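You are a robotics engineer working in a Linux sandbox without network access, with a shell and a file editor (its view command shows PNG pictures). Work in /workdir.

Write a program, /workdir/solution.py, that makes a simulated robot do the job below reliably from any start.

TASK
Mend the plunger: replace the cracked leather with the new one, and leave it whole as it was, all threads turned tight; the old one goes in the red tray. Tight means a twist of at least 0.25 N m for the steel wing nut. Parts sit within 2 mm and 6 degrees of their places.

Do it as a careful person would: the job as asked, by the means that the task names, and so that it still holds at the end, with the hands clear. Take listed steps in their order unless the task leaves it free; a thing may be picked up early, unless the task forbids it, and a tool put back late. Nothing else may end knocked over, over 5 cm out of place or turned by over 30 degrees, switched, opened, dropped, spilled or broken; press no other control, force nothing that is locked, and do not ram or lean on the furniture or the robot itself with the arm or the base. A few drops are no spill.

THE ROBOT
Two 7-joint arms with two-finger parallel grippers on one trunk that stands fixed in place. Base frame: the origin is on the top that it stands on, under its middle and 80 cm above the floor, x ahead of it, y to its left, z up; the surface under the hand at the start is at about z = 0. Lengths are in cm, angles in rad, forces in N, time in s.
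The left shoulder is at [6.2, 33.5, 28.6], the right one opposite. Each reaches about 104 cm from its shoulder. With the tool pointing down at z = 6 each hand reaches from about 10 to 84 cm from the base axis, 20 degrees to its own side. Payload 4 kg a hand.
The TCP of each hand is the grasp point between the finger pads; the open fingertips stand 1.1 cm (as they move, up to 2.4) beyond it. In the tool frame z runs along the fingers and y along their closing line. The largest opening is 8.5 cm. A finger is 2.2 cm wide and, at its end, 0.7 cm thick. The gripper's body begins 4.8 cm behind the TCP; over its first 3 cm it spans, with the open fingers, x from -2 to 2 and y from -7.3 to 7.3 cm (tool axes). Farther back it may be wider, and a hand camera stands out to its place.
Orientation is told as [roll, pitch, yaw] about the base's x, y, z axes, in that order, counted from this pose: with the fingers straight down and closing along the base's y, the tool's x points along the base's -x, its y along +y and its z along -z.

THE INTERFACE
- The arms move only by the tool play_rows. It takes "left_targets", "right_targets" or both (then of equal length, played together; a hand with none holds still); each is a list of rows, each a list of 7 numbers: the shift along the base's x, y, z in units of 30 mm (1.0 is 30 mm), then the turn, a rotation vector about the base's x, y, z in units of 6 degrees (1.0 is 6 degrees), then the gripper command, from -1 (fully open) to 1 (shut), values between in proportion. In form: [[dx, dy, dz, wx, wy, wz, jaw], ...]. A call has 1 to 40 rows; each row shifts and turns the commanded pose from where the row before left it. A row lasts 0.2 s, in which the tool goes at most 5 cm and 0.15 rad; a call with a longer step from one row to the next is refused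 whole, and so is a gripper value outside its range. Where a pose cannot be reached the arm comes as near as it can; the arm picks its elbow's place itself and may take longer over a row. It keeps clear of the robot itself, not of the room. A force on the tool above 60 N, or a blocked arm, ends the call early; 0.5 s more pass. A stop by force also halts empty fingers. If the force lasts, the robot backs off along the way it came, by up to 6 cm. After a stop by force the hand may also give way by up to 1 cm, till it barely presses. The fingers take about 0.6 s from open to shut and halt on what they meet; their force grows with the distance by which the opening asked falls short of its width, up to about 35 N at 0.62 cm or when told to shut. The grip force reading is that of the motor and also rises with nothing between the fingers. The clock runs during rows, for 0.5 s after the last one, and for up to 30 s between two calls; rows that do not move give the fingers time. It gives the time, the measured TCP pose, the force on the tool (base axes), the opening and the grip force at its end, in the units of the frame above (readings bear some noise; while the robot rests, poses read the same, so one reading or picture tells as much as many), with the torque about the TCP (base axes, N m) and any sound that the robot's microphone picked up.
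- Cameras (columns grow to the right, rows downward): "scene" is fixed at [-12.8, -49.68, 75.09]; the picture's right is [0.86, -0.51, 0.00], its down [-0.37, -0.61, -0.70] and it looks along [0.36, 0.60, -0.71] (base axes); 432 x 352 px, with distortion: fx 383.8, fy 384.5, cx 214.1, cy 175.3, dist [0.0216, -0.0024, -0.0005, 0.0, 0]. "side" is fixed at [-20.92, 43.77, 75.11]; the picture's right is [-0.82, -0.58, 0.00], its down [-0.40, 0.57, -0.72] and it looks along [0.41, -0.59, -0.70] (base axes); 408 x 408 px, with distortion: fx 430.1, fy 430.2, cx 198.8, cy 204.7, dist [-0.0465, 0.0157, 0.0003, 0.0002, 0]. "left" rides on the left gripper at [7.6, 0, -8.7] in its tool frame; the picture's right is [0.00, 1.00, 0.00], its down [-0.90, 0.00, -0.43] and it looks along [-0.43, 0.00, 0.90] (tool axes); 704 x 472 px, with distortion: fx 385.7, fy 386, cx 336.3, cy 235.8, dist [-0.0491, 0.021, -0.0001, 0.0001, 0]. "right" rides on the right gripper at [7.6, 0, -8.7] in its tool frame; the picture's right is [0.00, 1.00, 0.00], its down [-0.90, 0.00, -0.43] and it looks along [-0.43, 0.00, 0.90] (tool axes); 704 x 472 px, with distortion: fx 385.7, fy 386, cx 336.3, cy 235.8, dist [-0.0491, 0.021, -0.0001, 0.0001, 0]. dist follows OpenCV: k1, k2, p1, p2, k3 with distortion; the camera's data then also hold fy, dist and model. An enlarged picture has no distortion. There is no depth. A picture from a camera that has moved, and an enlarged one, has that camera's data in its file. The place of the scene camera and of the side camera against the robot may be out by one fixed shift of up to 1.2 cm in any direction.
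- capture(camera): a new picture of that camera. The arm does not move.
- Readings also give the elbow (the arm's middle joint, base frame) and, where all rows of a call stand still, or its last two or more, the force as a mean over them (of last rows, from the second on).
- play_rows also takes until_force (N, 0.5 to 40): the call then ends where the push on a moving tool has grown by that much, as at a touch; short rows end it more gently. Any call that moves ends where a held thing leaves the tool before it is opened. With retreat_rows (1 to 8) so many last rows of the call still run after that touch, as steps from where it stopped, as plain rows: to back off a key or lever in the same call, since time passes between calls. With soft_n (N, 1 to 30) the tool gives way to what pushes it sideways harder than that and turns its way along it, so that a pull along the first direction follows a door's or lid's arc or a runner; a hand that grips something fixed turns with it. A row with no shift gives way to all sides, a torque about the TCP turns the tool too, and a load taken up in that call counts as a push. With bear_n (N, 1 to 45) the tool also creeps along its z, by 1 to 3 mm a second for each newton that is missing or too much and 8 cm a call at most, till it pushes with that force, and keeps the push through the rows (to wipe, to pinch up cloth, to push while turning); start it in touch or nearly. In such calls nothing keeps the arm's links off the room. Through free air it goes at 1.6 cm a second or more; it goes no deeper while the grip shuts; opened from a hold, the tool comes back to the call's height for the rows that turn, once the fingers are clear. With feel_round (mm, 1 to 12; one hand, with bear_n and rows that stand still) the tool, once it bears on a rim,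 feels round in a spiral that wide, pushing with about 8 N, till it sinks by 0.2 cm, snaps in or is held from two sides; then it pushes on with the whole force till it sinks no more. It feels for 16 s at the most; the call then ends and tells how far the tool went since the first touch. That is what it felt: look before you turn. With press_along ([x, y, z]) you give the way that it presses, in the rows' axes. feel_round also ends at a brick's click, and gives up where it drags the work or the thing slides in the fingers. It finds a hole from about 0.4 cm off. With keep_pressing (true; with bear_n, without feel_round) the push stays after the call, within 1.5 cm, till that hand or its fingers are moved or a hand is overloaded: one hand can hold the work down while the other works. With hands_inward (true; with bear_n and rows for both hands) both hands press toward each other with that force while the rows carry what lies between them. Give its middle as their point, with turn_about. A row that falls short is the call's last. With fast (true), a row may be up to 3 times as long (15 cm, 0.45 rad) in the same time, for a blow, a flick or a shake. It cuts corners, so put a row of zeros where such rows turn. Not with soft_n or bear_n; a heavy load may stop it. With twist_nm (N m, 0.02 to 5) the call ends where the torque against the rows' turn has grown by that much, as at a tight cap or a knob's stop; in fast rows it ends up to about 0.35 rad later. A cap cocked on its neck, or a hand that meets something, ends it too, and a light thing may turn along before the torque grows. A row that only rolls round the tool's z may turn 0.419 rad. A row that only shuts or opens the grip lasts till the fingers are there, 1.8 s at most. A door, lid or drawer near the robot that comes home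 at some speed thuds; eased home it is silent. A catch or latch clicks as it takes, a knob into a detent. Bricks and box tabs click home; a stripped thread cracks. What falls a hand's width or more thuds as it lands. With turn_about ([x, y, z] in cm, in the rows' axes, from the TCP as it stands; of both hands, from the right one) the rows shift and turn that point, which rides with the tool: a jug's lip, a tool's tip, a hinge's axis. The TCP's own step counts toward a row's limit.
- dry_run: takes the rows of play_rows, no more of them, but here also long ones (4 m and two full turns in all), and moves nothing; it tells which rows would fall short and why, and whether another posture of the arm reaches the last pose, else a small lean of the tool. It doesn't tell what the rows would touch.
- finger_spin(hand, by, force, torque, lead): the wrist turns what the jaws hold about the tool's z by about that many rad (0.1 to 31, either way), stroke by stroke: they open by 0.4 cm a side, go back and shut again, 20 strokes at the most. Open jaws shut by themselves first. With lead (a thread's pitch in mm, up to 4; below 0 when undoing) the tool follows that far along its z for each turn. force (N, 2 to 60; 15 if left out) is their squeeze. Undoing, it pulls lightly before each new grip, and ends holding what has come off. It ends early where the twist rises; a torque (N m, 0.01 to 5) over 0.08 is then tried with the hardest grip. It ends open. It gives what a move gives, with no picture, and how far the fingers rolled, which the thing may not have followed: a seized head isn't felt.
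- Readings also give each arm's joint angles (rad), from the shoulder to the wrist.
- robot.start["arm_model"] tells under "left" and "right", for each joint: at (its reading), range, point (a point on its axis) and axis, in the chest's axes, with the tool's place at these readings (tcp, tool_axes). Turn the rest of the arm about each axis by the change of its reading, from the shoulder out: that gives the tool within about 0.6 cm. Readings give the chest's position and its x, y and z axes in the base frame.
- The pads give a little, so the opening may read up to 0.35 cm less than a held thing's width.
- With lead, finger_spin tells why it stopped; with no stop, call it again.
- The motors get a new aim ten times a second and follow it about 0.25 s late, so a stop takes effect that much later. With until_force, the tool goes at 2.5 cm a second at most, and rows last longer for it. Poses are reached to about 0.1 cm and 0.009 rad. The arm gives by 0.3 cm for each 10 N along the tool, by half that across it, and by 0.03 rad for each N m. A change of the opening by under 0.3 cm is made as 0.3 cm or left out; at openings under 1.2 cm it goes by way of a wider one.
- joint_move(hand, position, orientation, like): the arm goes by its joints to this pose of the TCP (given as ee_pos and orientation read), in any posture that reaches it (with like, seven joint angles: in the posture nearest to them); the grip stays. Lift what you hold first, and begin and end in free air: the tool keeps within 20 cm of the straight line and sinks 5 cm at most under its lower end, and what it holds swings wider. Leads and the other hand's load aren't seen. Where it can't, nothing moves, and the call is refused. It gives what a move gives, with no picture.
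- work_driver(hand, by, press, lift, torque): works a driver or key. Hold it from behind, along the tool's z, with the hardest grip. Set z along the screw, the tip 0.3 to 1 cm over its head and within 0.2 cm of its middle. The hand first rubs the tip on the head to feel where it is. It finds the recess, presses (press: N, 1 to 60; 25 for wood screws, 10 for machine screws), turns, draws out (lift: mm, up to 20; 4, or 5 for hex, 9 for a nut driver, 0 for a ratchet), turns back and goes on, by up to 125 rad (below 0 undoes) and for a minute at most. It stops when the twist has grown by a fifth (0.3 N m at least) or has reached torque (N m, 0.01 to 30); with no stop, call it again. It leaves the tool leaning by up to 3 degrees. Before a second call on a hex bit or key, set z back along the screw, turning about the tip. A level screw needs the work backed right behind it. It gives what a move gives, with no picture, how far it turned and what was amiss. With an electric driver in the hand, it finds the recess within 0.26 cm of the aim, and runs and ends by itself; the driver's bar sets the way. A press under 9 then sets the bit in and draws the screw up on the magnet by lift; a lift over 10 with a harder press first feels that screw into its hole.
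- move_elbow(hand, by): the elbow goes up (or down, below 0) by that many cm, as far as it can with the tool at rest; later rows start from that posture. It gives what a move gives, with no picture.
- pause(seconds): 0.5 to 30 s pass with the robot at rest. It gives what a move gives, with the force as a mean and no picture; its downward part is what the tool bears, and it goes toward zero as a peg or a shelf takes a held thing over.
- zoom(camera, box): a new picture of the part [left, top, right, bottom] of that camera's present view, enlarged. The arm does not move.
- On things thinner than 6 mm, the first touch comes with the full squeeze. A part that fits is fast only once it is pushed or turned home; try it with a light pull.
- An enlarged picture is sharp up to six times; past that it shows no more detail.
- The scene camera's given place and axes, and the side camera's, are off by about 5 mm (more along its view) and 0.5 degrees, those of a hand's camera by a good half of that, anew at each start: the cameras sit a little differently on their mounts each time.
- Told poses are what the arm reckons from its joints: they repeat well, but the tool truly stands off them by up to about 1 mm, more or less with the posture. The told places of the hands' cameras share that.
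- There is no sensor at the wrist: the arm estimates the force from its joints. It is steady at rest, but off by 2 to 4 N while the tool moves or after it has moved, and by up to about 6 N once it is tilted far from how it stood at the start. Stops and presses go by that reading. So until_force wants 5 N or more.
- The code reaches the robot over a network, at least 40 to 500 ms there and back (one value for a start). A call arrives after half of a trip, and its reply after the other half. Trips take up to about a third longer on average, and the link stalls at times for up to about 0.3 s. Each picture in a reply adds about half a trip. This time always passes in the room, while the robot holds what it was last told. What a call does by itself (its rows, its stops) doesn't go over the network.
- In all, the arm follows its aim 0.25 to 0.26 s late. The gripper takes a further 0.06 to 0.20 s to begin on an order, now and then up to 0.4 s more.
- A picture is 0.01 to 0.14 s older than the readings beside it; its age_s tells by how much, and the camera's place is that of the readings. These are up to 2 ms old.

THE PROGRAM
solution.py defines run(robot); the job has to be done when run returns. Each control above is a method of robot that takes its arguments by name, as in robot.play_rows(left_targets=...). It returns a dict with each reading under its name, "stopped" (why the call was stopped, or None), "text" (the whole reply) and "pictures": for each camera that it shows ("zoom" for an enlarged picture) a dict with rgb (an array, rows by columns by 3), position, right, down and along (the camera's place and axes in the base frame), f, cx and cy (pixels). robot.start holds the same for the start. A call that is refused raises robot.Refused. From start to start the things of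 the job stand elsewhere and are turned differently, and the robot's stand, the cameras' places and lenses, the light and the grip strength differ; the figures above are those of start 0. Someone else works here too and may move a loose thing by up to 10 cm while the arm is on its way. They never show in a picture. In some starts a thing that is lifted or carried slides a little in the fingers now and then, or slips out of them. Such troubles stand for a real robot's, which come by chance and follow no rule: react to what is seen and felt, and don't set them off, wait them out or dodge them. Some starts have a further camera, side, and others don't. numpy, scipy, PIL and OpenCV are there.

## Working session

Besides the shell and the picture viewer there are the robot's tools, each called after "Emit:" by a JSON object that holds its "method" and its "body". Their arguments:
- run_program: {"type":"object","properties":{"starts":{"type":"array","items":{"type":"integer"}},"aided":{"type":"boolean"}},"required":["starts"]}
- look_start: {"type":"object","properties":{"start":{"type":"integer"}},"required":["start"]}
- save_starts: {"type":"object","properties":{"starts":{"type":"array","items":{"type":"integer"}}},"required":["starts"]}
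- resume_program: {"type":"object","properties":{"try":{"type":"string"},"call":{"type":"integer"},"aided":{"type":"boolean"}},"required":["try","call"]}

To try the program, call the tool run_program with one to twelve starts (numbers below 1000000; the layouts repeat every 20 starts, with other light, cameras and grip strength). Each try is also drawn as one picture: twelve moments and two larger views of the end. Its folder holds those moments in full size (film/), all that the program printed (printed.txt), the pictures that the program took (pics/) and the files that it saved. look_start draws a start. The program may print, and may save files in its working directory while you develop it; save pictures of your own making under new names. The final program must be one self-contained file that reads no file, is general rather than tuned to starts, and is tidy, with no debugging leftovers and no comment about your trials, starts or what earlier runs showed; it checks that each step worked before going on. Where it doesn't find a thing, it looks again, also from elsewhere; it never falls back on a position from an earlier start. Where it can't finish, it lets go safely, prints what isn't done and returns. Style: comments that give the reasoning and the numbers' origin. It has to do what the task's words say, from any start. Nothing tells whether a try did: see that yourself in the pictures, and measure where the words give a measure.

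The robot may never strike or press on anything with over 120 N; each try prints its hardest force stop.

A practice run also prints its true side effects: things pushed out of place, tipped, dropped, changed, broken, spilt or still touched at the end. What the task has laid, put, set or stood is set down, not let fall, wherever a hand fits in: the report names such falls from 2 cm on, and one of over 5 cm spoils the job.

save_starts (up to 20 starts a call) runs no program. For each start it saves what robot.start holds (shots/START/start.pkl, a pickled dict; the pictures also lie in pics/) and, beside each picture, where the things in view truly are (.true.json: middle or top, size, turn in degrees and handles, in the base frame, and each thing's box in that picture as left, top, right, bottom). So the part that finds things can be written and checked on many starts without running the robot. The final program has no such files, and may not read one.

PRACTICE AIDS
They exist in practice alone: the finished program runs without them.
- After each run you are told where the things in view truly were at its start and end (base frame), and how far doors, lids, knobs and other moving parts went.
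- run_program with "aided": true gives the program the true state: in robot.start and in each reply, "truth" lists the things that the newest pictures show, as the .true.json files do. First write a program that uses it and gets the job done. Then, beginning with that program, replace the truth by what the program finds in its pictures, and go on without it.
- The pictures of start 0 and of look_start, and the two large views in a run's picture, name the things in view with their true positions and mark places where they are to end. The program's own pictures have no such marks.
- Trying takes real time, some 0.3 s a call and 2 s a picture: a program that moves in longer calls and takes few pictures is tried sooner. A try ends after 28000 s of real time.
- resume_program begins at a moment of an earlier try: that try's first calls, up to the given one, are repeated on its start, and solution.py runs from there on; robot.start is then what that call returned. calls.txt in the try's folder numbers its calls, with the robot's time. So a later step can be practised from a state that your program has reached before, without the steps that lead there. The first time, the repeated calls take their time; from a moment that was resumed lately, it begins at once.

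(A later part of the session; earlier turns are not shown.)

View /workdir/runs/047_start201/film.png

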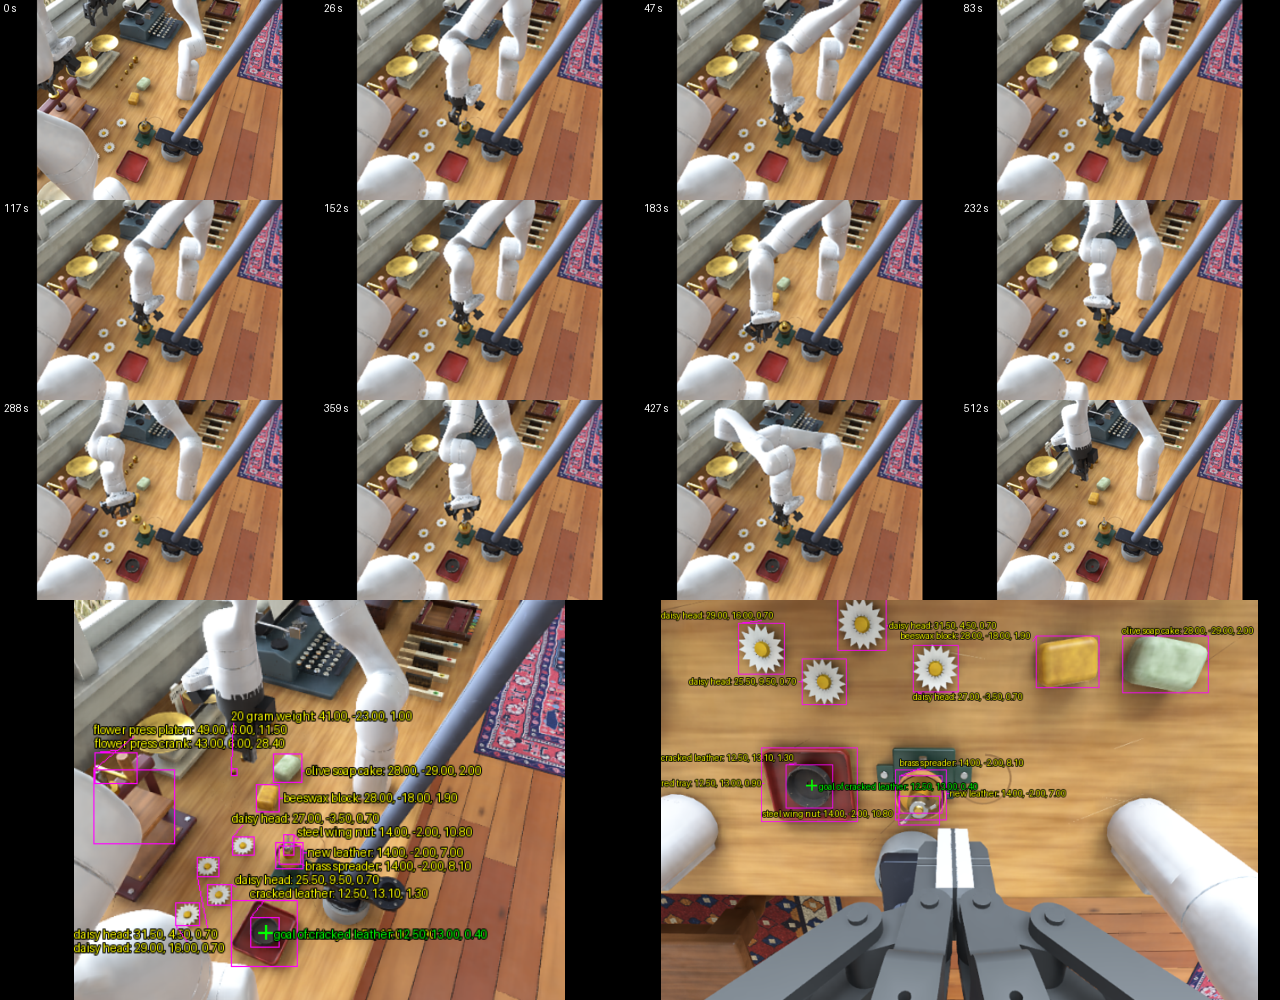

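Emit:
{"method": "run_program", "body": {"starts": [222,224,226,227,228,229,231,232,233,237], "aided": false}}

```text
start 222: the program ran to its end; ended at 472 s after 249 calls; force stops 0; side effects: none; picture: runs/048_start222/film.png
truly, at the start (base frame, cm): new leather middle [10.3, -22.0, 0.9], turned -166.0 degrees; brass spreader middle [9.0, 3.0, 8.1], turned -90.0 degrees; steel wing nut middle [9.0, 3.0, 10.8], turned -90.0 degrees; cracked leather middle [9.0, 3.0, 7.1], turned -90.0 degrees; scrap tray top [7.5, 18.0, 0.4], turned -90.0 degrees; flower press crank middle [38.0, 11.0, 28.4], turned to 0.0 degrees (shut 0.0, open 1800.0); flower press platen middle [44.0, 11.0, 11.5], slid to 0.0 (shut 0.0, open 8.6); 20 gram weight middle [36.0, -18.0, 1.0], turned -90.0 degrees; 20 gram weight middle [36.0, -23.5, 1.0], turned -90.0 degrees; 50 gram weight middle [36.0, -29.0, 1.4], turned -90.0 degrees; beeswax block middle [23.0, -13.0, 1.9], turned -80.0 degrees; daisy head middle [24.0, 21.0, 0.7], turned -90.0 degrees; 100 gram weight middle [36.0, -34.5, 1.8], turned -90.0 degrees; olive soap cake middle [23.0, -24.0, 2.0], turned -98.0 degrees; daisy head middle [26.5, 9.5, 0.7], turned -10.0 degrees; daisy head middle [20.5, 14.5, 0.7], turned -50.0 degrees
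truly, at the end (base frame, cm): new leather middle [9.0, 3.0, 7.0], turned 164.0 degrees; brass spreader middle [9.0, 3.1, 8.1], turned -60.0 degrees; steel wing nut middle [9.0, 3.0, 10.8], turned -79.0 degrees; cracked leather middle [7.5, 18.1, 1.3], turned -60.0 degrees; scrap tray top [7.5, 18.0, 0.4], turned -90.0 degrees; flower press crank middle [38.0, 11.0, 28.4], turned to 0.0 degrees (shut 0.0, open 1800.0); nutcracker lever middle [48.8, 59.0, 20.8], turned to 0.0 degrees (shut 0.0, open 93.0); beeswax block middle [23.0, -13.0, 1.9], turned -80.0 degrees; daisy head middle [22.0, 1.5, 0.7], turned 30.0 degrees; flower press platen middle [44.0, 11.0, 11.5], slid to 0.0 (shut 0.0, open 8.6); daisy head middle [26.5, 9.5, 0.7], turned -10.0 degrees; olive soap cake middle [23.0, -24.0, 2.0], turned -98.0 degrees; 20 gram weight middle [36.0, -18.0, 1.0], turned -90.0 degrees; daisy head middle [20.5, 14.5, 0.7], turned -50.0 degrees; 20 gram weight middle [36.0, -23.5, 1.0], turned -90.0 degrees; daisy head middle [24.0, 21.0, 0.7], turned -90.0 degrees
truly, parts that move: flower press crank turns from 0 (shut) to 1800 (open) degrees: 0 at the start, 0 to 0 on the way, 0 at the end; flower press platen slides from 0 (shut) to 86 (open) mm: 0 at the start, 0 to 0 on the way, 0 at the end; nutcracker lever turns from 0 (shut) to 93 (open) degrees: 0 at the start, 0 to 0 on the way, 0 at the end
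The wing nut is seated and was turned with 0.64 N m.
The plunger is mended and the cracked leather lies in the red tray.

start 224: the program ran to its end; ended at 467 s after 214 calls; force stops 0; side effects: none; picture: runs/048_start224/film.png
truly, at the start (base frame, cm): new leather middle [5.4, -14.0, 0.9], turned 138.0 degrees; brass spreader middle [14.0, -2.0, 8.1], turned -90.0 degrees; steel wing nut middle [14.0, -2.0, 10.8], turned -90.0 degrees; cracked leather middle [14.0, -2.0, 7.1], turned -90.0 degrees; scrap tray top [12.5, 13.0, 0.4], turned -90.0 degrees; flower press crank middle [43.0, 6.0, 28.4], turned to 0.0 degrees (shut 0.0, open 1800.0); flower press platen middle [49.0, 6.0, 11.5], slid to 0.0 (shut 0.0, open 8.6); daisy head middle [31.5, 4.5, 0.7], turned -10.0 degrees; daisy head middle [25.5, 9.5, 0.7], turned -50.0 degrees; daisy head middle [29.0, 16.0, 0.7], turned -90.0 degrees; daisy head middle [27.0, -3.5, 0.7], turned 30.0 degrees; beeswax block middle [28.0, -18.0, 1.9], turned -80.0 degrees; olive soap cake middle [28.0, -29.0, 2.0], turned -98.0 degrees; 20 gram weight middle [41.0, -23.0, 1.0], turned -90.0 degrees; walnut middle [46.0, 30.0, 1.4], turned 110.0 degrees; 20 gram weight middle [41.0, -28.5, 1.0], turned -90.0 degrees
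truly, at the end (base frame, cm): new leather middle [14.0, -2.0, 7.1], turned 138.0 degrees; brass spreader middle [14.0, -1.9, 8.1], turned -105.0 degrees; steel wing nut middle [14.0, -2.0, 10.8], turned -96.0 degrees; cracked leather middle [12.4, 13.1, 1.3], turned -56.0 degrees; scrap tray top [12.5, 13.0, 0.4], turned -90.0 degrees; flower press crank middle [43.0, 6.0, 28.4], turned to 0.0 degrees (shut 0.0, open 1800.0); nutcracker lever middle [53.9, 54.0, 20.8], turned to 0.0 degrees (shut 0.0, open 93.0); daisy head middle [27.0, -3.5, 0.7], turned 30.0 degrees; beeswax block middle [28.0, -18.0, 1.9], turned -80.0 degrees; daisy head middle [31.5, 4.5, 0.7], turned -10.0 degrees; daisy head middle [25.5, 9.5, 0.7], turned -50.0 degrees; flower press platen middle [49.0, 6.0, 11.5], slid to 0.0 (shut 0.0, open 8.6); red tray middle [12.5, 13.0, 0.9], turned -90.0 degrees; daisy head middle [29.0, 16.0, 0.7], turned -90.0 degrees; olive soap cake middle [28.0, -29.0, 2.0], turned -98.0 degrees; 20 gram weight middle [41.0, -23.0, 1.0], turned -90.0 degrees
truly, parts that move: flower press crank turns from 0 (shut) to 1800 (open) degrees: 0 at the start, 0 to 0 on the way, 0 at the end; flower press platen slides from 0 (shut) to 86 (open) mm: 0 at the start, 0 to 0 on the way, 0 at the end; nutcracker lever turns from 0 (shut) to 93 (open) degrees: 0 at the start, 0 to 0 on the way, 0 at the end
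The wing nut is seated and was turned with 0.58 N m.
The plunger is mended and the cracked leather lies in the red tray.

start 226: the program ran to its end; ended at 498 s after 218 calls; force stops 0; side effects: none; picture: runs/048_start226/film.png
truly, at the start (base frame, cm): new leather middle [9.7, -12.3, 0.9], turned 21.0 degrees; brass spreader middle [14.0, -2.0, 8.1], turned -90.0 degrees; steel wing nut middle [14.0, -2.0, 10.8], turned -90.0 degrees; cracked leather middle [14.0, -2.0, 7.1], turned -90.0 degrees; scrap tray top [12.5, 13.0, 0.4], turned -90.0 degrees; flower press crank middle [43.0, 6.0, 28.4], turned to 0.0 degrees (shut 0.0, open 1800.0); flower press platen middle [49.0, 6.0, 11.5], slid to 0.0 (shut 0.0, open 8.6); 20 gram weight middle [41.0, -23.0, 1.0], turned -90.0 degrees; 20 gram weight middle [41.0, -28.5, 1.0], turned -90.0 degrees; walnut middle [46.0, 30.0, 1.4], turned 110.0 degrees; olive soap cake middle [28.0, -29.0, 2.0], turned -98.0 degrees; beeswax block middle [28.0, -18.0, 1.9], turned -80.0 degrees; 50 gram weight middle [41.0, -34.0, 1.4], turned -90.0 degrees; daisy head middle [29.0, 16.0, 0.7], turned -90.0 degrees; daisy head middle [31.5, 4.5, 0.7], turned -10.0 degrees; 100 gram weight middle [41.0, -39.5, 1.8], turned -90.0 degrees
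truly, at the end (base frame, cm): new leather middle [14.0, -1.9, 7.0], turned 21.0 degrees; brass spreader middle [14.0, -1.9, 8.1], turned -112.0 degrees; steel wing nut middle [14.0, -2.0, 10.8], turned -108.0 degrees; cracked leather middle [12.5, 13.1, 1.3], turned -59.0 degrees; scrap tray top [12.5, 13.0, 0.4], turned -90.0 degrees; flower press crank middle [43.0, 6.0, 28.4], turned to 0.0 degrees (shut 0.0, open 1800.0); nutcracker lever middle [53.8, 54.0, 20.8], turned to 0.0 degrees (shut 0.0, open 93.0); daisy head middle [27.0, -3.5, 0.7], turned 30.0 degrees; beeswax block middle [28.0, -18.0, 1.9], turned -80.0 degrees; daisy head middle [31.5, 4.5, 0.7], turned -10.0 degrees; daisy head middle [25.5, 9.5, 0.7], turned -50.0 degrees; flower press platen middle [49.0, 6.0, 11.5], slid to 0.0 (shut 0.0, open 8.6); red tray middle [12.5, 13.0, 0.9], turned -90.0 degrees; daisy head middle [29.0, 16.0, 0.7], turned -90.0 degrees; olive soap cake middle [28.0, -29.0, 2.0], turned -98.0 degrees; 20 gram weight middle [41.0, -23.0, 1.0], turned -90.0 degrees
truly, parts that move: flower press crank turns from 0 (shut) to 1800 (open) degrees: 0 at the start, 0 to 0 on the way, 0 at the end; flower press platen slides from 0 (shut) to 86 (open) mm: 0 at the start, 0 to 0 on the way, 0 at the end; nutcracker lever turns from 0 (shut) to 93 (open) degrees: 0 at the start, 0 to 0 on the way, 0 at the end
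The wing nut is seated and was turned with 1.00 N m.
The plunger is mended and the cracked leather lies in the red tray.

start 227: the program ran to its end; ended at 470 s after 229 calls; force stops 0; side effects: none; picture: runs/048_start227/film.png
truly, at the start (base frame, cm): new leather middle [17.9, -10.4, 0.9], turned -157.0 degrees; brass spreader middle [14.0, -2.0, 8.1], turned -90.0 degrees; steel wing nut middle [14.0, -2.0, 10.8], turned -90.0 degrees; cracked leather middle [14.0, -2.0, 7.1], turned -90.0 degrees; scrap tray top [12.5, 13.0, 0.4], turned -90.0 degrees; flower press crank middle [43.0, 6.0, 28.4], turned to 0.0 degrees (shut 0.0, open 1800.0); flower press platen middle [49.0, 6.0, 11.5], slid to 0.0 (shut 0.0, open 8.6); walnut middle [46.0, 30.0, 1.4], turned 110.0 degrees; daisy head middle [29.0, 16.0, 0.7], turned -90.0 degrees; daisy head middle [31.5, 4.5, 0.7], turned -10.0 degrees; 20 gram weight middle [41.0, -23.0, 1.0], turned -90.0 degrees; daisy head middle [25.5, 9.5, 0.7], turned -50.0 degrees; 20 gram weight middle [41.0, -28.5, 1.0], turned -90.0 degrees; beeswax block middle [28.0, -18.0, 1.9], turned -80.0 degrees; walnut middle [46.0, 37.0, 1.4], turned 70.0 degrees; kernel dish middle [31.0, 35.0, 2.1], turned -90.0 degrees
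truly, at the end (base frame, cm): new leather middle [14.0, -2.0, 7.0], turned -158.0 degrees; brass spreader middle [14.0, -2.0, 8.1], turned -105.0 degrees; steel wing nut middle [14.0, -2.0, 10.8], turned -123.0 degrees; cracked leather middle [12.5, 12.8, 1.3], turned -58.0 degrees; scrap tray top [12.5, 13.0, 0.4], turned -90.0 degrees; flower press crank middle [43.0, 6.0, 28.4], turned to 0.0 degrees (shut 0.0, open 1800.0); nutcracker lever middle [53.9, 54.0, 20.8], turned to 0.0 degrees (shut 0.0, open 93.0); daisy head middle [27.0, -3.5, 0.7], turned 30.0 degrees; beeswax block middle [28.0, -18.0, 1.9], turned -80.0 degrees; daisy head middle [31.5, 4.5, 0.7], turned -10.0 degrees; daisy head middle [25.5, 9.5, 0.7], turned -50.0 degrees; flower press platen middle [49.0, 6.0, 11.5], slid to 0.0 (shut 0.0, open 8.6); red tray middle [12.5, 13.0, 0.9], turned -90.0 degrees; daisy head middle [29.0, 16.0, 0.7], turned -90.0 degrees; olive soap cake middle [28.0, -29.0, 2.0], turned -98.0 degrees; 20 gram weight middle [41.0, -23.0, 1.0], turned -90.0 degrees
truly, parts that move: flower press crank turns from 0 (shut) to 1800 (open) degrees: 0 at the start, 0 to 0 on the way, 0 at the end; flower press platen slides from 0 (shut) to 86 (open) mm: 0 at the start, 0 to 0 on the way, 0 at the end; nutcracker lever turns from 0 (shut) to 93 (open) degrees: 0 at the start, 0 to 0 on the way, 0 at the end
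Trouble: the new leather was moved while the hand came down
The wing nut is seated and was turned with 0.62 N m.
The plunger is mended and the cracked leather lies in the red tray.

start 228: the program ran to its end; ended at 846 s after 331 calls; force stops 0; side effects: none; picture: runs/048_start228/film.png
truly, at the start (base frame, cm): new leather middle [11.3, -17.0, 0.9], turned 95.0 degrees; brass spreader middle [9.0, 3.0, 8.1], turned -90.0 degrees; steel wing nut middle [9.0, 3.0, 10.8], turned -90.0 degrees; cracked leather middle [9.0, 3.0, 7.1], turned -90.0 degrees; scrap tray top [7.5, 18.0, 0.4], turned -90.0 degrees; flower press crank middle [38.0, 11.0, 28.4], turned to 0.0 degrees (shut 0.0, open 1800.0); nutcracker lever middle [48.8, 59.0, 20.8], turned to 0.0 degrees (shut 0.0, open 93.0); flower press platen middle [44.0, 11.0, 11.5], slid to 0.0 (shut 0.0, open 8.6); walnut middle [41.0, 42.0, 1.4], turned 70.0 degrees; walnut middle [41.0, 35.0, 1.4], turned 110.0 degrees; 20 gram weight middle [36.0, -18.0, 1.0], turned -90.0 degrees; beeswax block middle [23.0, -13.0, 1.9], turned -80.0 degrees; 20 gram weight middle [36.0, -23.5, 1.0], turned -90.0 degrees; daisy head middle [22.0, 1.5, 0.7], turned 30.0 degrees; olive soap cake middle [23.0, -24.0, 2.0], turned -98.0 degrees; 50 gram weight middle [36.0, -29.0, 1.4], turned -90.0 degrees
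truly, at the end (base frame, cm): new leather middle [9.0, 3.0, 7.0], turned 49.0 degrees; brass spreader middle [8.9, 3.0, 8.1], turned -60.0 degrees; steel wing nut middle [9.0, 3.0, 10.8], turned -44.0 degrees; cracked leather middle [7.5, 18.1, 1.3], turned -61.0 degrees; scrap tray top [7.5, 18.0, 0.4], turned -90.0 degrees; flower press crank middle [38.0, 11.0, 28.4], turned to 0.0 degrees (shut 0.0, open 1800.0); nutcracker lever middle [48.8, 59.0, 20.8], turned to 0.0 degrees (shut 0.0, open 93.0); beeswax block middle [23.0, -13.0, 1.9], turned -80.0 degrees; daisy head middle [22.0, 1.5, 0.7], turned 30.0 degrees; flower press platen middle [44.0, 11.0, 11.5], slid to 0.0 (shut 0.0, open 8.6); daisy head middle [26.5, 9.5, 0.7], turned -10.0 degrees; olive soap cake middle [23.0, -24.0, 2.0], turned -98.0 degrees; daisy head middle [20.5, 14.5, 0.7], turned -50.0 degrees; daisy head middle [24.0, 21.0, 0.7], turned -90.0 degrees; walnut middle [41.0, 42.0, 1.4], turned 70.0 degrees; kernel dish middle [26.0, 40.0, 2.1], turned -90.0 degrees
truly, parts that move: flower press crank turns from 0 (shut) to 1800 (open) degrees: 0 at the start, 0 to 0 on the way, 0 at the end; nutcracker lever turns from 0 (shut) to 93 (open) degrees: 0 at the start, 0 to 0 on the way, 0 at the end; flower press platen slides from 0 (shut) to 86 (open) mm: 0 at the start, 0 to 0 on the way, 0 at the end
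Trouble: the wing nut slipped out of the fingers
The wing nut is seated and was turned with 0.81 N m.
The plunger is mended and the cracked leather lies in the red tray.

start 229: the program ran to its end; ended at 509 s after 215 calls; force stops 0; side effects: none; picture: runs/048_start229/film.png
truly, at the start (base frame, cm): new leather middle [15.5, -17.2, 0.9], turned -23.0 degrees; brass spreader middle [14.0, -2.0, 8.1], turned -90.0 degrees; steel wing nut middle [14.0, -2.0, 10.8], turned -90.0 degrees; cracked leather middle [14.0, -2.0, 7.1], turned -90.0 degrees; scrap tray top [12.5, 13.0, 0.4], turned -90.0 degrees; flower press crank middle [43.0, 6.0, 28.4], turned to 0.0 degrees (shut 0.0, open 1800.0); flower press platen middle [49.0, 6.0, 11.5], slid to 0.0 (shut 0.0, open 8.6); daisy head middle [31.5, 4.5, 0.7], turned -10.0 degrees; daisy head middle [29.0, 16.0, 0.7], turned -90.0 degrees; daisy head middle [25.5, 9.5, 0.7], turned -50.0 degrees; walnut middle [46.0, 30.0, 1.4], turned 110.0 degrees; daisy head middle [27.0, -3.5, 0.7], turned 30.0 degrees; beeswax block middle [28.0, -18.0, 1.9], turned -80.0 degrees; olive soap cake middle [28.0, -29.0, 2.0], turned -98.0 degrees; 20 gram weight middle [41.0, -23.0, 1.0], turned -90.0 degrees; walnut middle [46.0, 37.0, 1.4], turned 70.0 degrees
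truly, at the end (base frame, cm): new leather middle [14.0, -2.0, 7.0], turned -23.0 degrees; brass spreader middle [14.0, -2.0, 8.1], turned -113.0 degrees; steel wing nut middle [14.0, -2.0, 10.8], turned -133.0 degrees; cracked leather middle [12.5, 13.1, 1.3], turned -59.0 degrees; scrap tray top [12.5, 13.0, 0.4], turned -90.0 degrees; flower press crank middle [43.0, 6.0, 28.4], turned to 0.0 degrees (shut 0.0, open 1800.0); daisy head middle [27.0, -3.5, 0.7], turned 30.0 degrees; beeswax block middle [28.0, -18.0, 1.9], turned -80.0 degrees; daisy head middle [31.5, 4.5, 0.7], turned -10.0 degrees; daisy head middle [25.5, 9.5, 0.7], turned -50.0 degrees; flower press platen middle [49.0, 6.0, 11.5], slid to 0.0 (shut 0.0, open 8.6); red tray middle [12.5, 13.0, 0.9], turned -90.0 degrees; daisy head middle [29.0, 16.0, 0.7], turned -90.0 degrees; olive soap cake middle [28.0, -29.0, 2.0], turned -98.0 degrees; 20 gram weight middle [41.0, -23.0, 1.0], turned -90.0 degrees; kernel dish middle [31.0, 35.0, 2.1], turned -90.0 degrees
truly, parts that move: flower press crank turns from 0 (shut) to 1800 (open) degrees: 0 at the start, 0 to 0 on the way, 0 at the end; flower press platen slides from 0 (shut) to 86 (open) mm: 0 at the start, 0 to 0 on the way, 0 at the end
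The wing nut is seated and was turned with 0.61 N m.
The plunger is mended and the cracked leather lies in the red tray.

start 231: the program ran to its end; ended at 481 s after 248 calls; force stops 0; side effects: none; picture: runs/048_start231/film.png
truly, at the start (base frame, cm): new leather middle [16.2, -23.0, 0.9], turned 68.0 degrees; brass spreader middle [14.0, -2.0, 8.1], turned -90.0 degrees; steel wing nut middle [14.0, -2.0, 10.8], turned -90.0 degrees; cracked leather middle [14.0, -2.0, 7.1], turned -90.0 degrees; scrap tray top [12.5, 13.0, 0.4], turned -90.0 degrees; flower press crank middle [43.0, 6.0, 28.4], turned to 0.0 degrees (shut 0.0, open 1800.0); flower press platen middle [49.0, 6.0, 11.5], slid to 0.0 (shut 0.0, open 8.6); 100 gram weight middle [41.0, -39.5, 1.8], turned -90.0 degrees; 200 gram weight middle [41.0, -45.0, 2.2], turned -90.0 degrees; 50 gram weight middle [41.0, -34.0, 1.4], turned -90.0 degrees; 20 gram weight middle [41.0, -28.5, 1.0], turned -90.0 degrees; 20 gram weight middle [41.0, -23.0, 1.0], turned -90.0 degrees; daisy head middle [31.5, 4.5, 0.7], turned -10.0 degrees; olive soap cake middle [28.0, -29.0, 2.0], turned -98.0 degrees; walnut middle [46.0, 30.0, 1.4], turned 110.0 degrees; daisy head middle [29.0, 16.0, 0.7], turned -90.0 degrees
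truly, at the end (base frame, cm): new leather middle [14.0, -2.0, 7.0], turned 67.0 degrees; brass spreader middle [14.0, -1.9, 8.1], turned -98.0 degrees; steel wing nut middle [14.0, -2.0, 10.8], turned -98.0 degrees; cracked leather middle [12.4, 13.1, 1.3], turned -59.0 degrees; scrap tray top [12.5, 13.0, 0.4], turned -90.0 degrees; flower press crank middle [43.0, 6.0, 28.4], turned to 0.0 degrees (shut 0.0, open 1800.0); daisy head middle [27.0, -3.5, 0.7], turned 30.0 degrees; beeswax block middle [28.0, -18.0, 1.9], turned -80.0 degrees; daisy head middle [31.5, 4.5, 0.7], turned -10.0 degrees; daisy head middle [25.5, 9.5, 0.7], turned -50.0 degrees; flower press platen middle [49.0, 6.0, 11.5], slid to 0.0 (shut 0.0, open 8.6); red tray middle [12.5, 13.0, 0.9], turned -90.0 degrees; daisy head middle [29.0, 16.0, 0.7], turned -90.0 degrees; olive soap cake middle [28.0, -29.0, 2.0], turned -98.0 degrees; 20 gram weight middle [41.0, -23.0, 1.0], turned -90.0 degrees; kernel dish middle [31.0, 35.0, 2.1], turned -90.0 degrees
truly, parts that move: flower press crank turns from 0 (shut) to 1800 (open) degrees: 0 at the start, 0 to 0 on the way, 0 at the end; flower press platen slides from 0 (shut) to 86 (open) mm: 0 at the start, 0 to 0 on the way, 0 at the end
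The wing nut is seated and was turned with 0.85 N m.
The plunger is mended and the cracked leather lies in the red tray.

start 232: the program ran to its end; ended at 505 s after 279 calls; force stops 0; side effects: none; picture: runs/048_start232/film.png
truly, at the start (base frame, cm): new leather middle [7.9, -16.6, 0.9], turned 110.0 degrees; brass spreader middle [9.0, 3.0, 8.1], turned -90.0 degrees; steel wing nut middle [9.0, 3.0, 10.8], turned -90.0 degrees; cracked leather middle [9.0, 3.0, 7.1], turned -90.0 degrees; scrap tray top [7.5, 18.0, 0.4], turned -90.0 degrees; flower press crank middle [38.1, 11.0, 28.4], turned to 0.0 degrees (shut 0.0, open 1800.0); flower press platen middle [44.0, 11.0, 11.5], slid to 0.0 (shut 0.0, open 8.6); nutcracker lever middle [48.9, 59.0, 20.8], turned to 0.0 degrees (shut 0.0, open 93.0); walnut middle [41.0, 35.0, 1.4], turned 110.0 degrees; walnut middle [41.0, 42.0, 1.4], turned 70.0 degrees; kernel dish middle [26.0, 40.0, 2.1], turned -90.0 degrees; daisy head middle [24.0, 21.0, 0.7], turned -90.0 degrees; 20 gram weight middle [36.0, -18.0, 1.0], turned -90.0 degrees; beeswax block middle [23.0, -13.0, 1.9], turned -80.0 degrees; daisy head middle [22.0, 1.5, 0.7], turned 30.0 degrees; daisy head middle [26.5, 9.5, 0.7], turned -10.0 degrees
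truly, at the end (base frame, cm): new leather middle [9.0, 3.0, 7.0], turned 80.0 degrees; brass spreader middle [9.0, 3.1, 8.1], turned -45.0 degrees; steel wing nut middle [9.0, 3.0, 10.8], turned -78.0 degrees; cracked leather middle [7.4, 18.0, 1.3], turned -61.0 degrees; scrap tray top [7.5, 18.0, 0.4], turned -90.0 degrees; flower press crank middle [38.1, 11.0, 28.4], turned to 0.0 degrees (shut 0.0, open 1800.0); nutcracker lever middle [48.9, 59.0, 20.8], turned to 0.0 degrees (shut 0.0, open 93.0); beeswax block middle [23.0, -13.0, 1.9], turned -80.0 degrees; daisy head middle [22.0, 1.5, 0.7], turned 30.0 degrees; flower press platen middle [44.0, 11.0, 11.5], slid to 0.0 (shut 0.0, open 8.6); daisy head middle [26.5, 9.5, 0.7], turned -10.0 degrees; olive soap cake middle [23.0, -24.0, 2.0], turned -98.0 degrees; 20 gram weight middle [36.0, -18.0, 1.0], turned -90.0 degrees; daisy head middle [20.5, 14.5, 0.7], turned -50.0 degrees; 20 gram weight middle [36.0, -23.5, 1.0], turned -90.0 degrees; daisy head middle [24.0, 21.0, 0.7], turned -90.0 degrees
truly, parts that move: flower press crank turns from 0 (shut) to 1800 (open) degrees: 0 at the start, 0 to 0 on the way, 0 at the end; flower press platen slides from 0 (shut) to 86 (open) mm: 0 at the start, 0 to 0 on the way, 0 at the end; nutcracker lever turns from 0 (shut) to 93 (open) degrees: 0 at the start, 0 to 0 on the way, 0 at the end
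The wing nut is seated and was turned with 0.61 N m.
The plunger is mended and the cracked leather lies in the red tray.

start 233: the program ran to its end; ended at 504 s after 260 calls; force stops 0; side effects: none; picture: runs/048_start233/film.png
truly, at the start (base frame, cm): new leather middle [14.8, -21.0, 0.9], turned -168.0 degrees; brass spreader middle [14.0, -7.0, 8.1], turned -90.0 degrees; steel wing nut middle [14.0, -7.0, 10.8], turned -90.0 degrees; cracked leather middle [14.0, -7.0, 7.1], turned -90.0 degrees; scrap tray top [12.5, 8.0, 0.4], turned -90.0 degrees; flower press crank middle [43.0, 1.0, 28.4], turned to 0.0 degrees (shut 0.0, open 1800.0); flower press platen middle [49.0, 1.0, 11.5], slid to 0.0 (shut 0.0, open 8.6); 200 gram weight middle [41.0, -50.0, 2.2], turned -90.0 degrees; 100 gram weight middle [41.0, -44.5, 1.8], turned -90.0 degrees; 50 gram weight middle [41.0, -39.0, 1.4], turned -90.0 degrees; 20 gram weight middle [41.0, -33.5, 1.0], turned -90.0 degrees; 20 gram weight middle [41.0, -28.0, 1.0], turned -90.0 degrees; olive soap cake middle [28.0, -34.0, 2.0], turned -98.0 degrees; daisy head middle [31.5, -0.5, 0.7], turned -10.0 degrees; daisy head middle [27.0, -8.5, 0.7], turned 30.0 degrees; beeswax block middle [28.0, -23.0, 1.9], turned -80.0 degrees
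truly, at the end (base frame, cm): new leather middle [14.0, -7.0, 7.0], turned -168.0 degrees; brass spreader middle [14.0, -7.0, 8.1], turned -105.0 degrees; steel wing nut middle [14.0, -7.0, 10.8], turned -116.0 degrees; cracked leather middle [12.5, 8.2, 1.3], turned -59.0 degrees; scrap tray top [12.5, 8.0, 0.4], turned -90.0 degrees; flower press crank middle [43.0, 1.0, 28.4], turned to 0.0 degrees (shut 0.0, open 1800.0); nutcracker lever middle [53.9, 49.0, 20.8], turned to 0.0 degrees (shut 0.0, open 93.0); daisy head middle [27.0, -8.5, 0.7], turned 30.0 degrees; daisy head middle [25.5, 4.5, 0.7], turned -50.0 degrees; daisy head middle [31.5, -0.5, 0.7], turned -10.0 degrees; flower press platen middle [49.0, 1.0, 11.5], slid to 0.0 (shut 0.0, open 8.6); red tray middle [12.5, 8.0, 0.9], turned -90.0 degrees; beeswax block middle [28.0, -23.0, 1.9], turned -80.0 degrees; daisy head middle [29.0, 11.0, 0.7], turned -90.0 degrees; olive soap cake middle [28.0, -34.0, 2.0], turned -98.0 degrees; kernel dish middle [31.0, 30.0, 2.1], turned -90.0 degrees
truly, parts that move: flower press crank turns from 0 (shut) to 1800 (open) degrees: 0 at the start, 0 to 0 on the way, 0 at the end; flower press platen slides from 0 (shut) to 86 (open) mm: 0 at the start, 0 to 0 on the way, 0 at the end; nutcracker lever turns from 0 (shut) to 93 (open) degrees: 0 at the start, 0 to 0 on the way, 0 at the end
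The wing nut is seated and was turned with 0.95 N m.
The plunger is mended and the cracked leather lies in the red tray.

start 237: the program ran to its end; ended at 478 s after 232 calls; force stops 0; side effects: none; picture: runs/048_start237/film.png
truly, at the start (base frame, cm): new leather middle [5.4, -10.0, 0.9], turned -41.0 degrees; brass spreader middle [14.0, -12.0, 8.1], turned -90.0 degrees; steel wing nut middle [14.0, -12.0, 10.8], turned -90.0 degrees; cracked leather middle [14.0, -12.0, 7.1], turned -90.0 degrees; scrap tray top [12.5, 3.0, 0.4], turned -90.0 degrees; flower press crank middle [43.0, -4.0, 28.4], turned to 0.0 degrees (shut 0.0, open 1800.0); flower press platen middle [49.0, -4.0, 11.5], slid to 0.0 (shut 0.0, open 8.6); 200 gram weight middle [41.0, -55.0, 2.2], turned -90.0 degrees; 100 gram weight middle [41.0, -49.5, 1.8], turned -90.0 degrees; daisy head middle [31.5, -5.5, 0.7], turned -10.0 degrees; 50 gram weight middle [41.0, -44.0, 1.4], turned -90.0 degrees; 20 gram weight middle [41.0, -38.5, 1.0], turned -90.0 degrees; walnut middle [46.0, 20.0, 1.4], turned 110.0 degrees; daisy head middle [27.0, -13.5, 0.7], turned 30.0 degrees; olive soap cake middle [28.0, -39.0, 2.0], turned -98.0 degrees; 20 gram weight middle [41.0, -33.0, 1.0], turned -90.0 degrees
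truly, at the end (base frame, cm): new leather middle [14.1, -12.0, 7.0], turned -56.0 degrees; brass spreader middle [14.0, -11.9, 8.1], turned -120.0 degrees; steel wing nut middle [14.0, -12.0, 10.8], turned -101.0 degrees; cracked leather middle [12.6, 3.1, 1.3], turned -60.0 degrees; scrap tray top [12.5, 3.0, 0.4], turned -90.0 degrees; flower press crank middle [43.0, -4.0, 28.4], turned to 0.0 degrees (shut 0.0, open 1800.0); nutcracker lever middle [53.9, 44.0, 20.8], turned to 0.0 degrees (shut 0.0, open 93.0); daisy head middle [25.5, -0.5, 0.7], turned -50.0 degrees; daisy head middle [31.5, -5.5, 0.7], turned -10.0 degrees; daisy head middle [27.0, -13.5, 0.7], turned 30.0 degrees; daisy head middle [29.0, 6.0, 0.7], turned -90.0 degrees; red tray middle [12.5, 3.0, 0.9], turned -90.0 degrees; flower press platen middle [49.0, -4.0, 11.5], slid to 0.0 (shut 0.0, open 8.6); beeswax block middle [28.0, -28.0, 1.9], turned -80.0 degrees; kernel dish middle [31.0, 25.0, 2.1], turned -90.0 degrees; walnut middle [46.0, 27.0, 1.4], turned 70.0 degrees
truly, parts that move: flower press crank turns from 0 (shut) to 1800 (open) degrees: 0 at the start, 0 to 0 on the way, 0 at the end; flower press platen slides from 0 (shut) to 86 (open) mm: 0 at the start, 0 to 0 on the way, 0 at the end; nutcracker lever turns from 0 (shut) to 93 (open) degrees: 0 at the start, 0 to 0 on the way, 0 at the end
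The wing nut is seated and was turned with 0.58 N m.
The plunger is mended and the cracked leather lies in the red tray.
```

```bash
cd /workdir && md5sum solution.py runs/048_start228/solution.py && cat runs/048_start228/printed.txt && grep -h -i -E "trouble|not done|isn't" runs/047_*/printed.txt runs/048_*/printed.txt; echo ---; wc -l runs/048_start228/calls.txt; awk '{print}' runs/048_start228/calls.txt | cut -c1-130 | grep -v -E "capture|zoom|dry_run" | awk 'NR%4==0' | head -80
```

```text
cd5ba17893610e22ec632ce66ec01d47  solution.py
cd5ba17893610e22ec632ce66ec01d47  runs/048_start228/solution.py
Trouble: the wing nut slipped out of the fingers
The wing nut is seated and was turned with 0.81 N m.
The plunger is mended and the cracked leather lies in the red tray.
Trouble: the wing nut slipped out of the fingers
Trouble: the spreader slipped out of the fingers
Trouble: the wing nut slipped out of the fingers
Trouble: the spreader is no longer where it was
Trouble: the new leather was moved while the hand came down
Trouble: the wing nut slipped out of the fingers
---
331 runs/048_start228/calls.txt
4 11.2 s play_rows
16 24.9 s play_rows
26 41.3 s play_rows
39 59.0 s play_rows
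43 90.4 s play_rows
47 121.8 s play_rows
51 153.1 s play_rows
57 160.5 s play_rows
67 179.5 s play_rows
75 188.9 s play_rows
82 201.3 s play_rows
87 209.7 s play_rows
95 224.2 s play_rows
101 233.7 s play_rows
107 242.1 s play_rows
113 249.9 s play_rows
120 257.6 s play_rows
127 265.0 s play_rows
135 278.8 s play_rows
140 286.1 s play_rows
149 297.5 s play_rows
156 309.4 s play_rows
162 331.9 s play_rows
200 486.4 s play_rows
226 589.8 s play_rows
234 606.7 s play_rows
240 616.1 s play_rows
246 623.6 s play_rows
251 630.1 s play_rows
256 637.8 s play_rows
261 643.8 s play_rows
267 654.8 s play_rows
272 663.0 s play_rows
281 673.7 s play_rows
288 683.0 s play_rows
295 695.3 s play_rows
299 715.3 s play_rows
303 738.5 s play_rows
307 759.6 s play_rows
311 782.3 s play_rows
315 802.8 s play_rows
319 824.3 s play_rows
323 833.8 s play_rows
```

View /workdir/runs/048_start228/film.png

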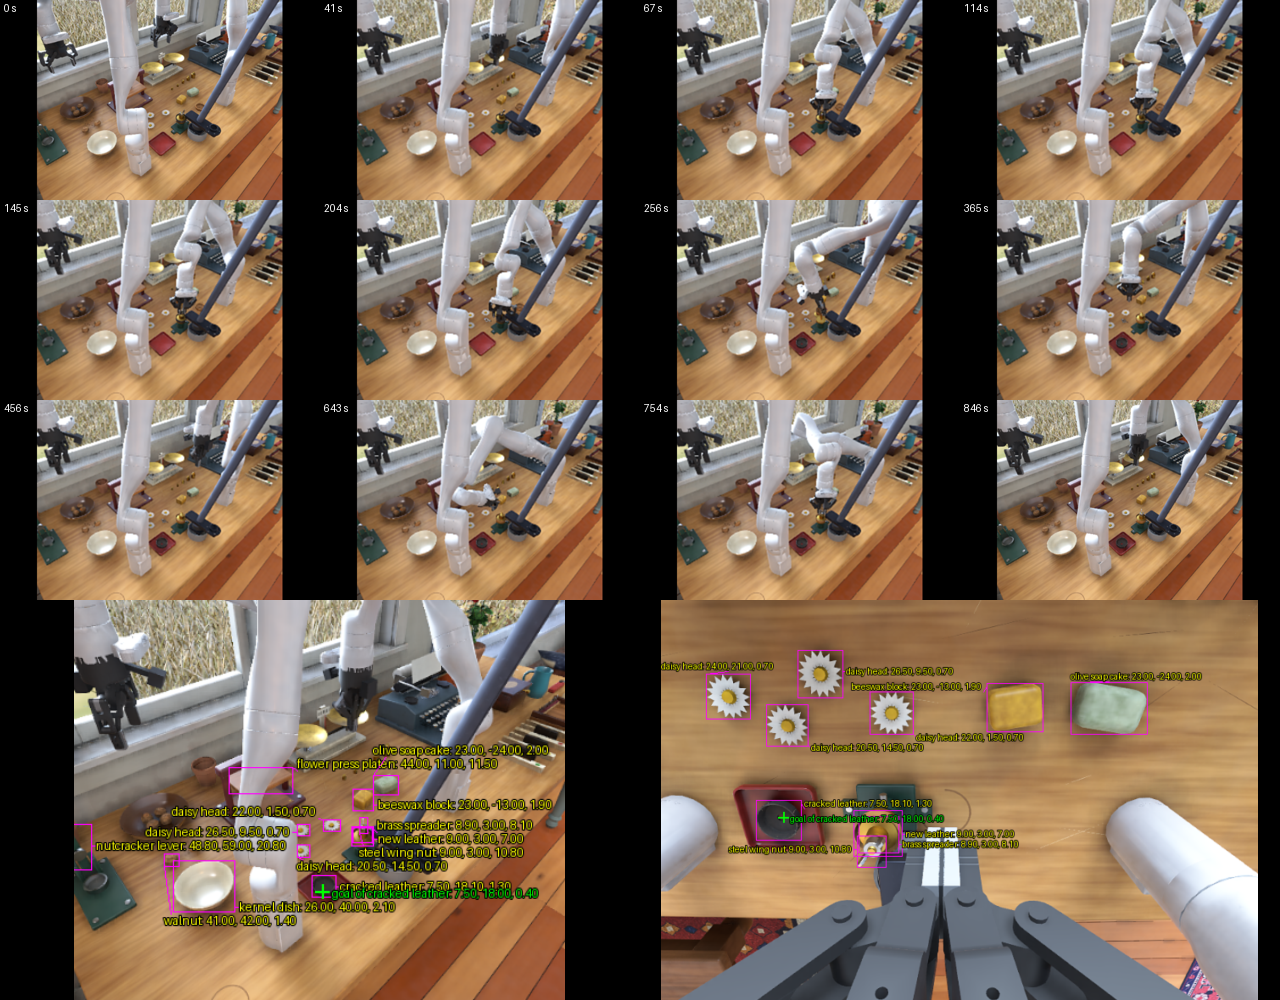

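```bash
cd /workdir && sed -n 160,262p runs/048_start228/calls.txt | tr '\n' ';' ; echo; ls runs/048_start228/pics | grep png | tr '\n' ' '; echo; grep -n -E "^(def|class) |^    def " solution.py
```

```text
160 326.3 s play_rows;161 329.5 s play_rows;162 331.9 s play_rows;163 333.9 s play_rows;164 334.2 s zoom;165 334.7 s zoom;166 337.7 s zoom;167 343.8 s zoom;168 349.3 s zoom;169 354.9 s zoom;170 360.8 s zoom;171 365.4 s zoom;172 371.5 s zoom;173 380.4 s dry_run;174 386.0 s play_rows;175 386.3 s zoom;176 386.9 s zoom;177 391.2 s zoom;178 396.8 s zoom;179 402.3 s zoom;180 407.7 s zoom;181 413.1 s zoom;182 418.5 s zoom;183 424.0 s zoom;184 432.4 s dry_run;185 434.6 s play_rows;186 434.9 s zoom;187 435.5 s zoom;188 439.6 s zoom;189 445.2 s zoom;190 450.6 s zoom;191 456.3 s zoom;192 462.3 s zoom;193 467.9 s zoom;194 473.6 s zoom;195 482.3 s dry_run;196 482.6 s dry_run;197 482.9 s dry_run;198 483.3 s dry_run;199 483.6 s dry_run;200 486.4 s play_rows;201 486.7 s zoom;202 487.2 s zoom;203 488.9 s zoom;204 494.4 s zoom;205 500.0 s zoom;206 505.5 s zoom;207 510.9 s zoom;208 519.5 s dry_run;209 519.8 s dry_run;210 520.1 s dry_run;211 520.5 s dry_run;212 520.8 s dry_run;213 523.2 s play_rows;214 523.5 s zoom;215 524.0 s zoom;216 526.8 s zoom;217 532.2 s zoom;218 537.5 s zoom;219 542.7 s zoom;220 548.4 s zoom;221 553.8 s zoom;222 559.2 s zoom;223 578.4 s dry_run;224 585.4 s play_rows;225 586.6 s play_rows;226 589.8 s play_rows;227 592.0 s play_rows;228 594.0 s play_rows;229 594.3 s zoom;230 594.8 s zoom;231 597.2 s zoom;232 602.7 s dry_run;233 604.3 s play_rows;234 606.7 s play_rows;235 609.3 s play_rows;236 610.8 s play_rows;237 611.0 s zoom;238 611.8 s dry_run;239 612.9 s play_rows;240 616.1 s play_rows;241 619.4 s play_rows;242 620.5 s play_rows;243 620.8 s zoom;244 621.6 s dry_run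;245 622.6 s play_rows;246 623.6 s play_rows;247 624.6 s play_rows;248 625.6 s play_rows;249 625.9 s zoom;250 627.3 s play_rows;251 630.1 s play_rows;252 631.3 s play_rows;253 632.9 s play_rows;254 634.4 s dry_run;255 635.8 s play_rows;256 637.8 s play_rows;257 639.8 s play_rows;258 640.8 s play_rows;259 641.1 s zoom;260 642.8 s play_rows;261 643.8 s play_rows;262 647.1 s play_rows;
000_left.png 000_right.png 000_scene.png 000_side.png 009_zoom.png 010_zoom.png 014_zoom.png 017_zoom.png 021_zoom.png 026_zoom.png 029_zoom.png 033_zoom.png 036_zoom.png 037_zoom.png 038_zoom.png 039_zoom.png 041_zoom.png 045_zoom.png 074_zoom.png 079_zoom.png 080_zoom.png 082_zoom.png 086_zoom.png 089_zoom.png 093_zoom.png 096_zoom.png 098_zoom.png 103_zoom.png 106_zoom.png 110_zoom.png 114_zoom.png 118_zoom.png 120_zoom.png 124_zoom.png 131_zoom.png 134_zoom.png 138_zoom.png 144_zoom.png 145_zoom.png 147_zoom.png 151_zoom.png 153_zoom.png 155_zoom.png 158_zoom.png 161_zoom.png 163_zoom.png 169_zoom.png 173_zoom.png 176_zoom.png 179_zoom.png 180_zoom.png 182_zoom.png 185_zoom.png 188_zoom.png 190_zoom.png 198_zoom.png 199_zoom.png 200_zoom.png 201_zoom.png 203_zoom.png 204_zoom.png 205_zoom.png 206_zoom.png 208_zoom.png 212_zoom.png 213_zoom.png 214_zoom.png 215_zoom.png 216_zoom.png 217_zoom.png 219_zoom.png 220_zoom.png 221_zoom.png 225_zoom.png 226_zoom.png 227_zoom.png 228_zoom.png 229_zoom.png 230_zoom.png 232_zoom.png 233_zoom.png 234_zoom.png 242_zoom.png 243_zoom.png 244_zoom.png 245_zoom.png 246_zoom.png 247_zoom.png 248_zoom.png 256_zoom.png 257_zoom.png 258_zoom.png 259_zoom.png 260_zoom.png 261_zoom.png 263_zoom.png 264_zoom.png 265_zoom.png 273_zoom.png 274_zoom.png 275_zoom.png 282_zoom.png 288_zoom.png 294_zoom.png 304_zoom.png 310_zoom.png 316_zoom.png 319_zoom.png 322_zoom.png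 325_zoom.png 326_zoom.png 328_zoom.png 332_zoom.png 334_zoom.png 336_zoom.png 339_zoom.png 375_zoom.png 379_zoom.png 380_zoom.png 
21:class Trouble(Exception):
25:class GiveUp(Exception):
31:def turn(rotvec):
35:def spin(degrees):
39:def swing(a, b):
46:def angle_between(a, b):
50:def bearing(vector):
54:def apart(a, b):
59:def grid(xs, ys, zs):
63:def around(reach, step):
69:def fingertip(opening):
75:class Pose:
79:    def __init__(self, p, yaw, lean=(0, 0, 0)):
84:    def from_axes(p, R, near_yaw):
90:    def leaning(p, yaw, roll, pitch):
95:    def at(self, p):
98:    def up(self, rise):
101:    def level(self, z):
104:    def off(self, other):
108:    def tips(self, opening):
113:    def toward(self, other, share):
117:    def steps_to(self, other, step=3.0, roll=22.0):
129:class Shape:
138:    def __init__(self, circles=(), lines=(), rings=(), wing=None):
161:    def inside(self, q):
176:class Placed:
179:    def __init__(self, shape, p, R=np.eye(3), score=0.0):
189:    def about(shape, middle, R=np.eye(3), score=0.0):
192:    def pillars(self):
198:    def hides(self, eye, points):
244:def across(height, bearings=range(0, 180, 15)):
273:class Part:
278:    def __init__(self, name, shape, colour, seat, grips, rests, steady):
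286:    def turns(self, rest, reach=180, step=7.5):
292:    def all_turns(self):
299:    def matches(self, hue):
306:def sample(image, pixels):
314:def edge_map(rgb):
341:class View:
344:    def __init__(self, picture, tool, opening, mount):
353:    def set_mount(self, mount):
358:    def project(self, points):
362:    def scale(self, point):
366:    def outline(self, points, tangents):
373:    def support(self, pixels, normals, blur):
381:    def sees(self, points, others=()):
396:    def hue(self, points):
402:def rate(support, normals):
409:def match(view, shape, middles, turns, step, others=()):
431:def search(view, shape, middles, turns, step, others=()):
441:def pull_to_edges(outlines, slack, blurs):
460:def fit(view, guess, shift, tilt, others=(), squash=0.0):
471:    def outlines(x):
485:def calibrate(views, rough):
499:    def outlines(x):
512:class Bench:
518:    def __init__(self):
524:    def update(self, view, others):
535:    def is_wood(self, hue):
540:    def distance_to(self, mask):
544:    def look_up(self, table, points):
557:def hand_balls(opening):
570:def wrist_roll(pose):
576:def comfortable(pose):
587:def strain(pose):
597:class Arm:
601:    def __init__(self, robot, side):
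614:    def read(self, reply):
622:    def rows(self, path):
633:    def move(self, *way, step=3.0, roll=22.0, rest=0, **options):
666:    def raise_elbow(self):
677:    def repose(self, pose):
690:    def can_reach(self, way):
701:    def look(self, point=None, radius=None):
731:class Job:
732:    def __init__(self, robot):
752:    def on_rod(self, part):
756:    def obstacles(self, but=None):
779:    def clearance(self, pose, opening, obstacles, load=False):
803:    def room_at(self, point, obstacles):
809:    def route(self, goal, opening, then=()):
836:    def choose(self, options, opening):
848:    def move(self, *way, **options):
865:    def doubt(self):
870:    def follow(self, way, opening=None):
884:    def go(self, goal, opening):
887:    def unwind(self):
897:    def centre(self, target, point=(0, 0, 0), within=0.06):
908:    def carried(self, pose=None):
913:    def in_the_way(self, but=None):
919:    def survey(self):
929:    def overlooks(self):
938:    def has_its_colour(self, part, view, place):
943:    def accept(self, part, view, found, least=SEEN):
959:    def inspect(self, part, guess):
970:    def inspect_fallen(self, part, middle, reach):
984:    def inspect_rod(self, part):
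992:    def inspect_hand(self):
1013:    def guesses(self, part, view):
1035:    def find(self, part):
1057:    def find_tray(self):
1072:    def find_plunger(self):
1099:    def choose_stroke(self):
1112:    def upward(self, part, grip, R):
1119:    def stances(place, grip):
1132:    def grasps(self, part):
1171:    def take(self, part):
1208:    def pushes(self, part):
1235:    def nudge(self, part):
1247:    def hold(self, part, grip):
1258:    def lift(self, bottom):
1262:    def release(self, opening):
1270:    def placing(self, point, yaw, tilt=0):
1279:    def setting(self, point, yaw, tilt):
1284:    def hover_over(self, points, opening):
1303:    def set_down(self, point, yaw, tilt, opening):
1318:    def free_room(self):
1326:    def bare_spots(self, near):
1337:    def park(self):
1346:    def discard(self):
1357:    def mountings(self):
1368:    def aim_at_rod(self, options):
1380:    def thread_on(self, end, yaw):
1395:    def mount(self):
1416:    def reach_for_nut(self):
1432:    def unscrew(self):
1451:    def screw_down(self):
1477:    def tray_holds(self, place):
1480:    def is_parked(self, part):
1483:    def is_discarded(self, part):
1486:    def is_mounted(self, part):
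1490:    def recover(self):
1498:    def persist(self, attempt, tries):
1508:    def bring(self, part, put, done):
1527:    def fasten(self):
1542:    def make_room(self):
1557:    def find_things(self):
1564:    def check_tray(self):
1572:    def let_go(self):
1585:def run(robot):
```

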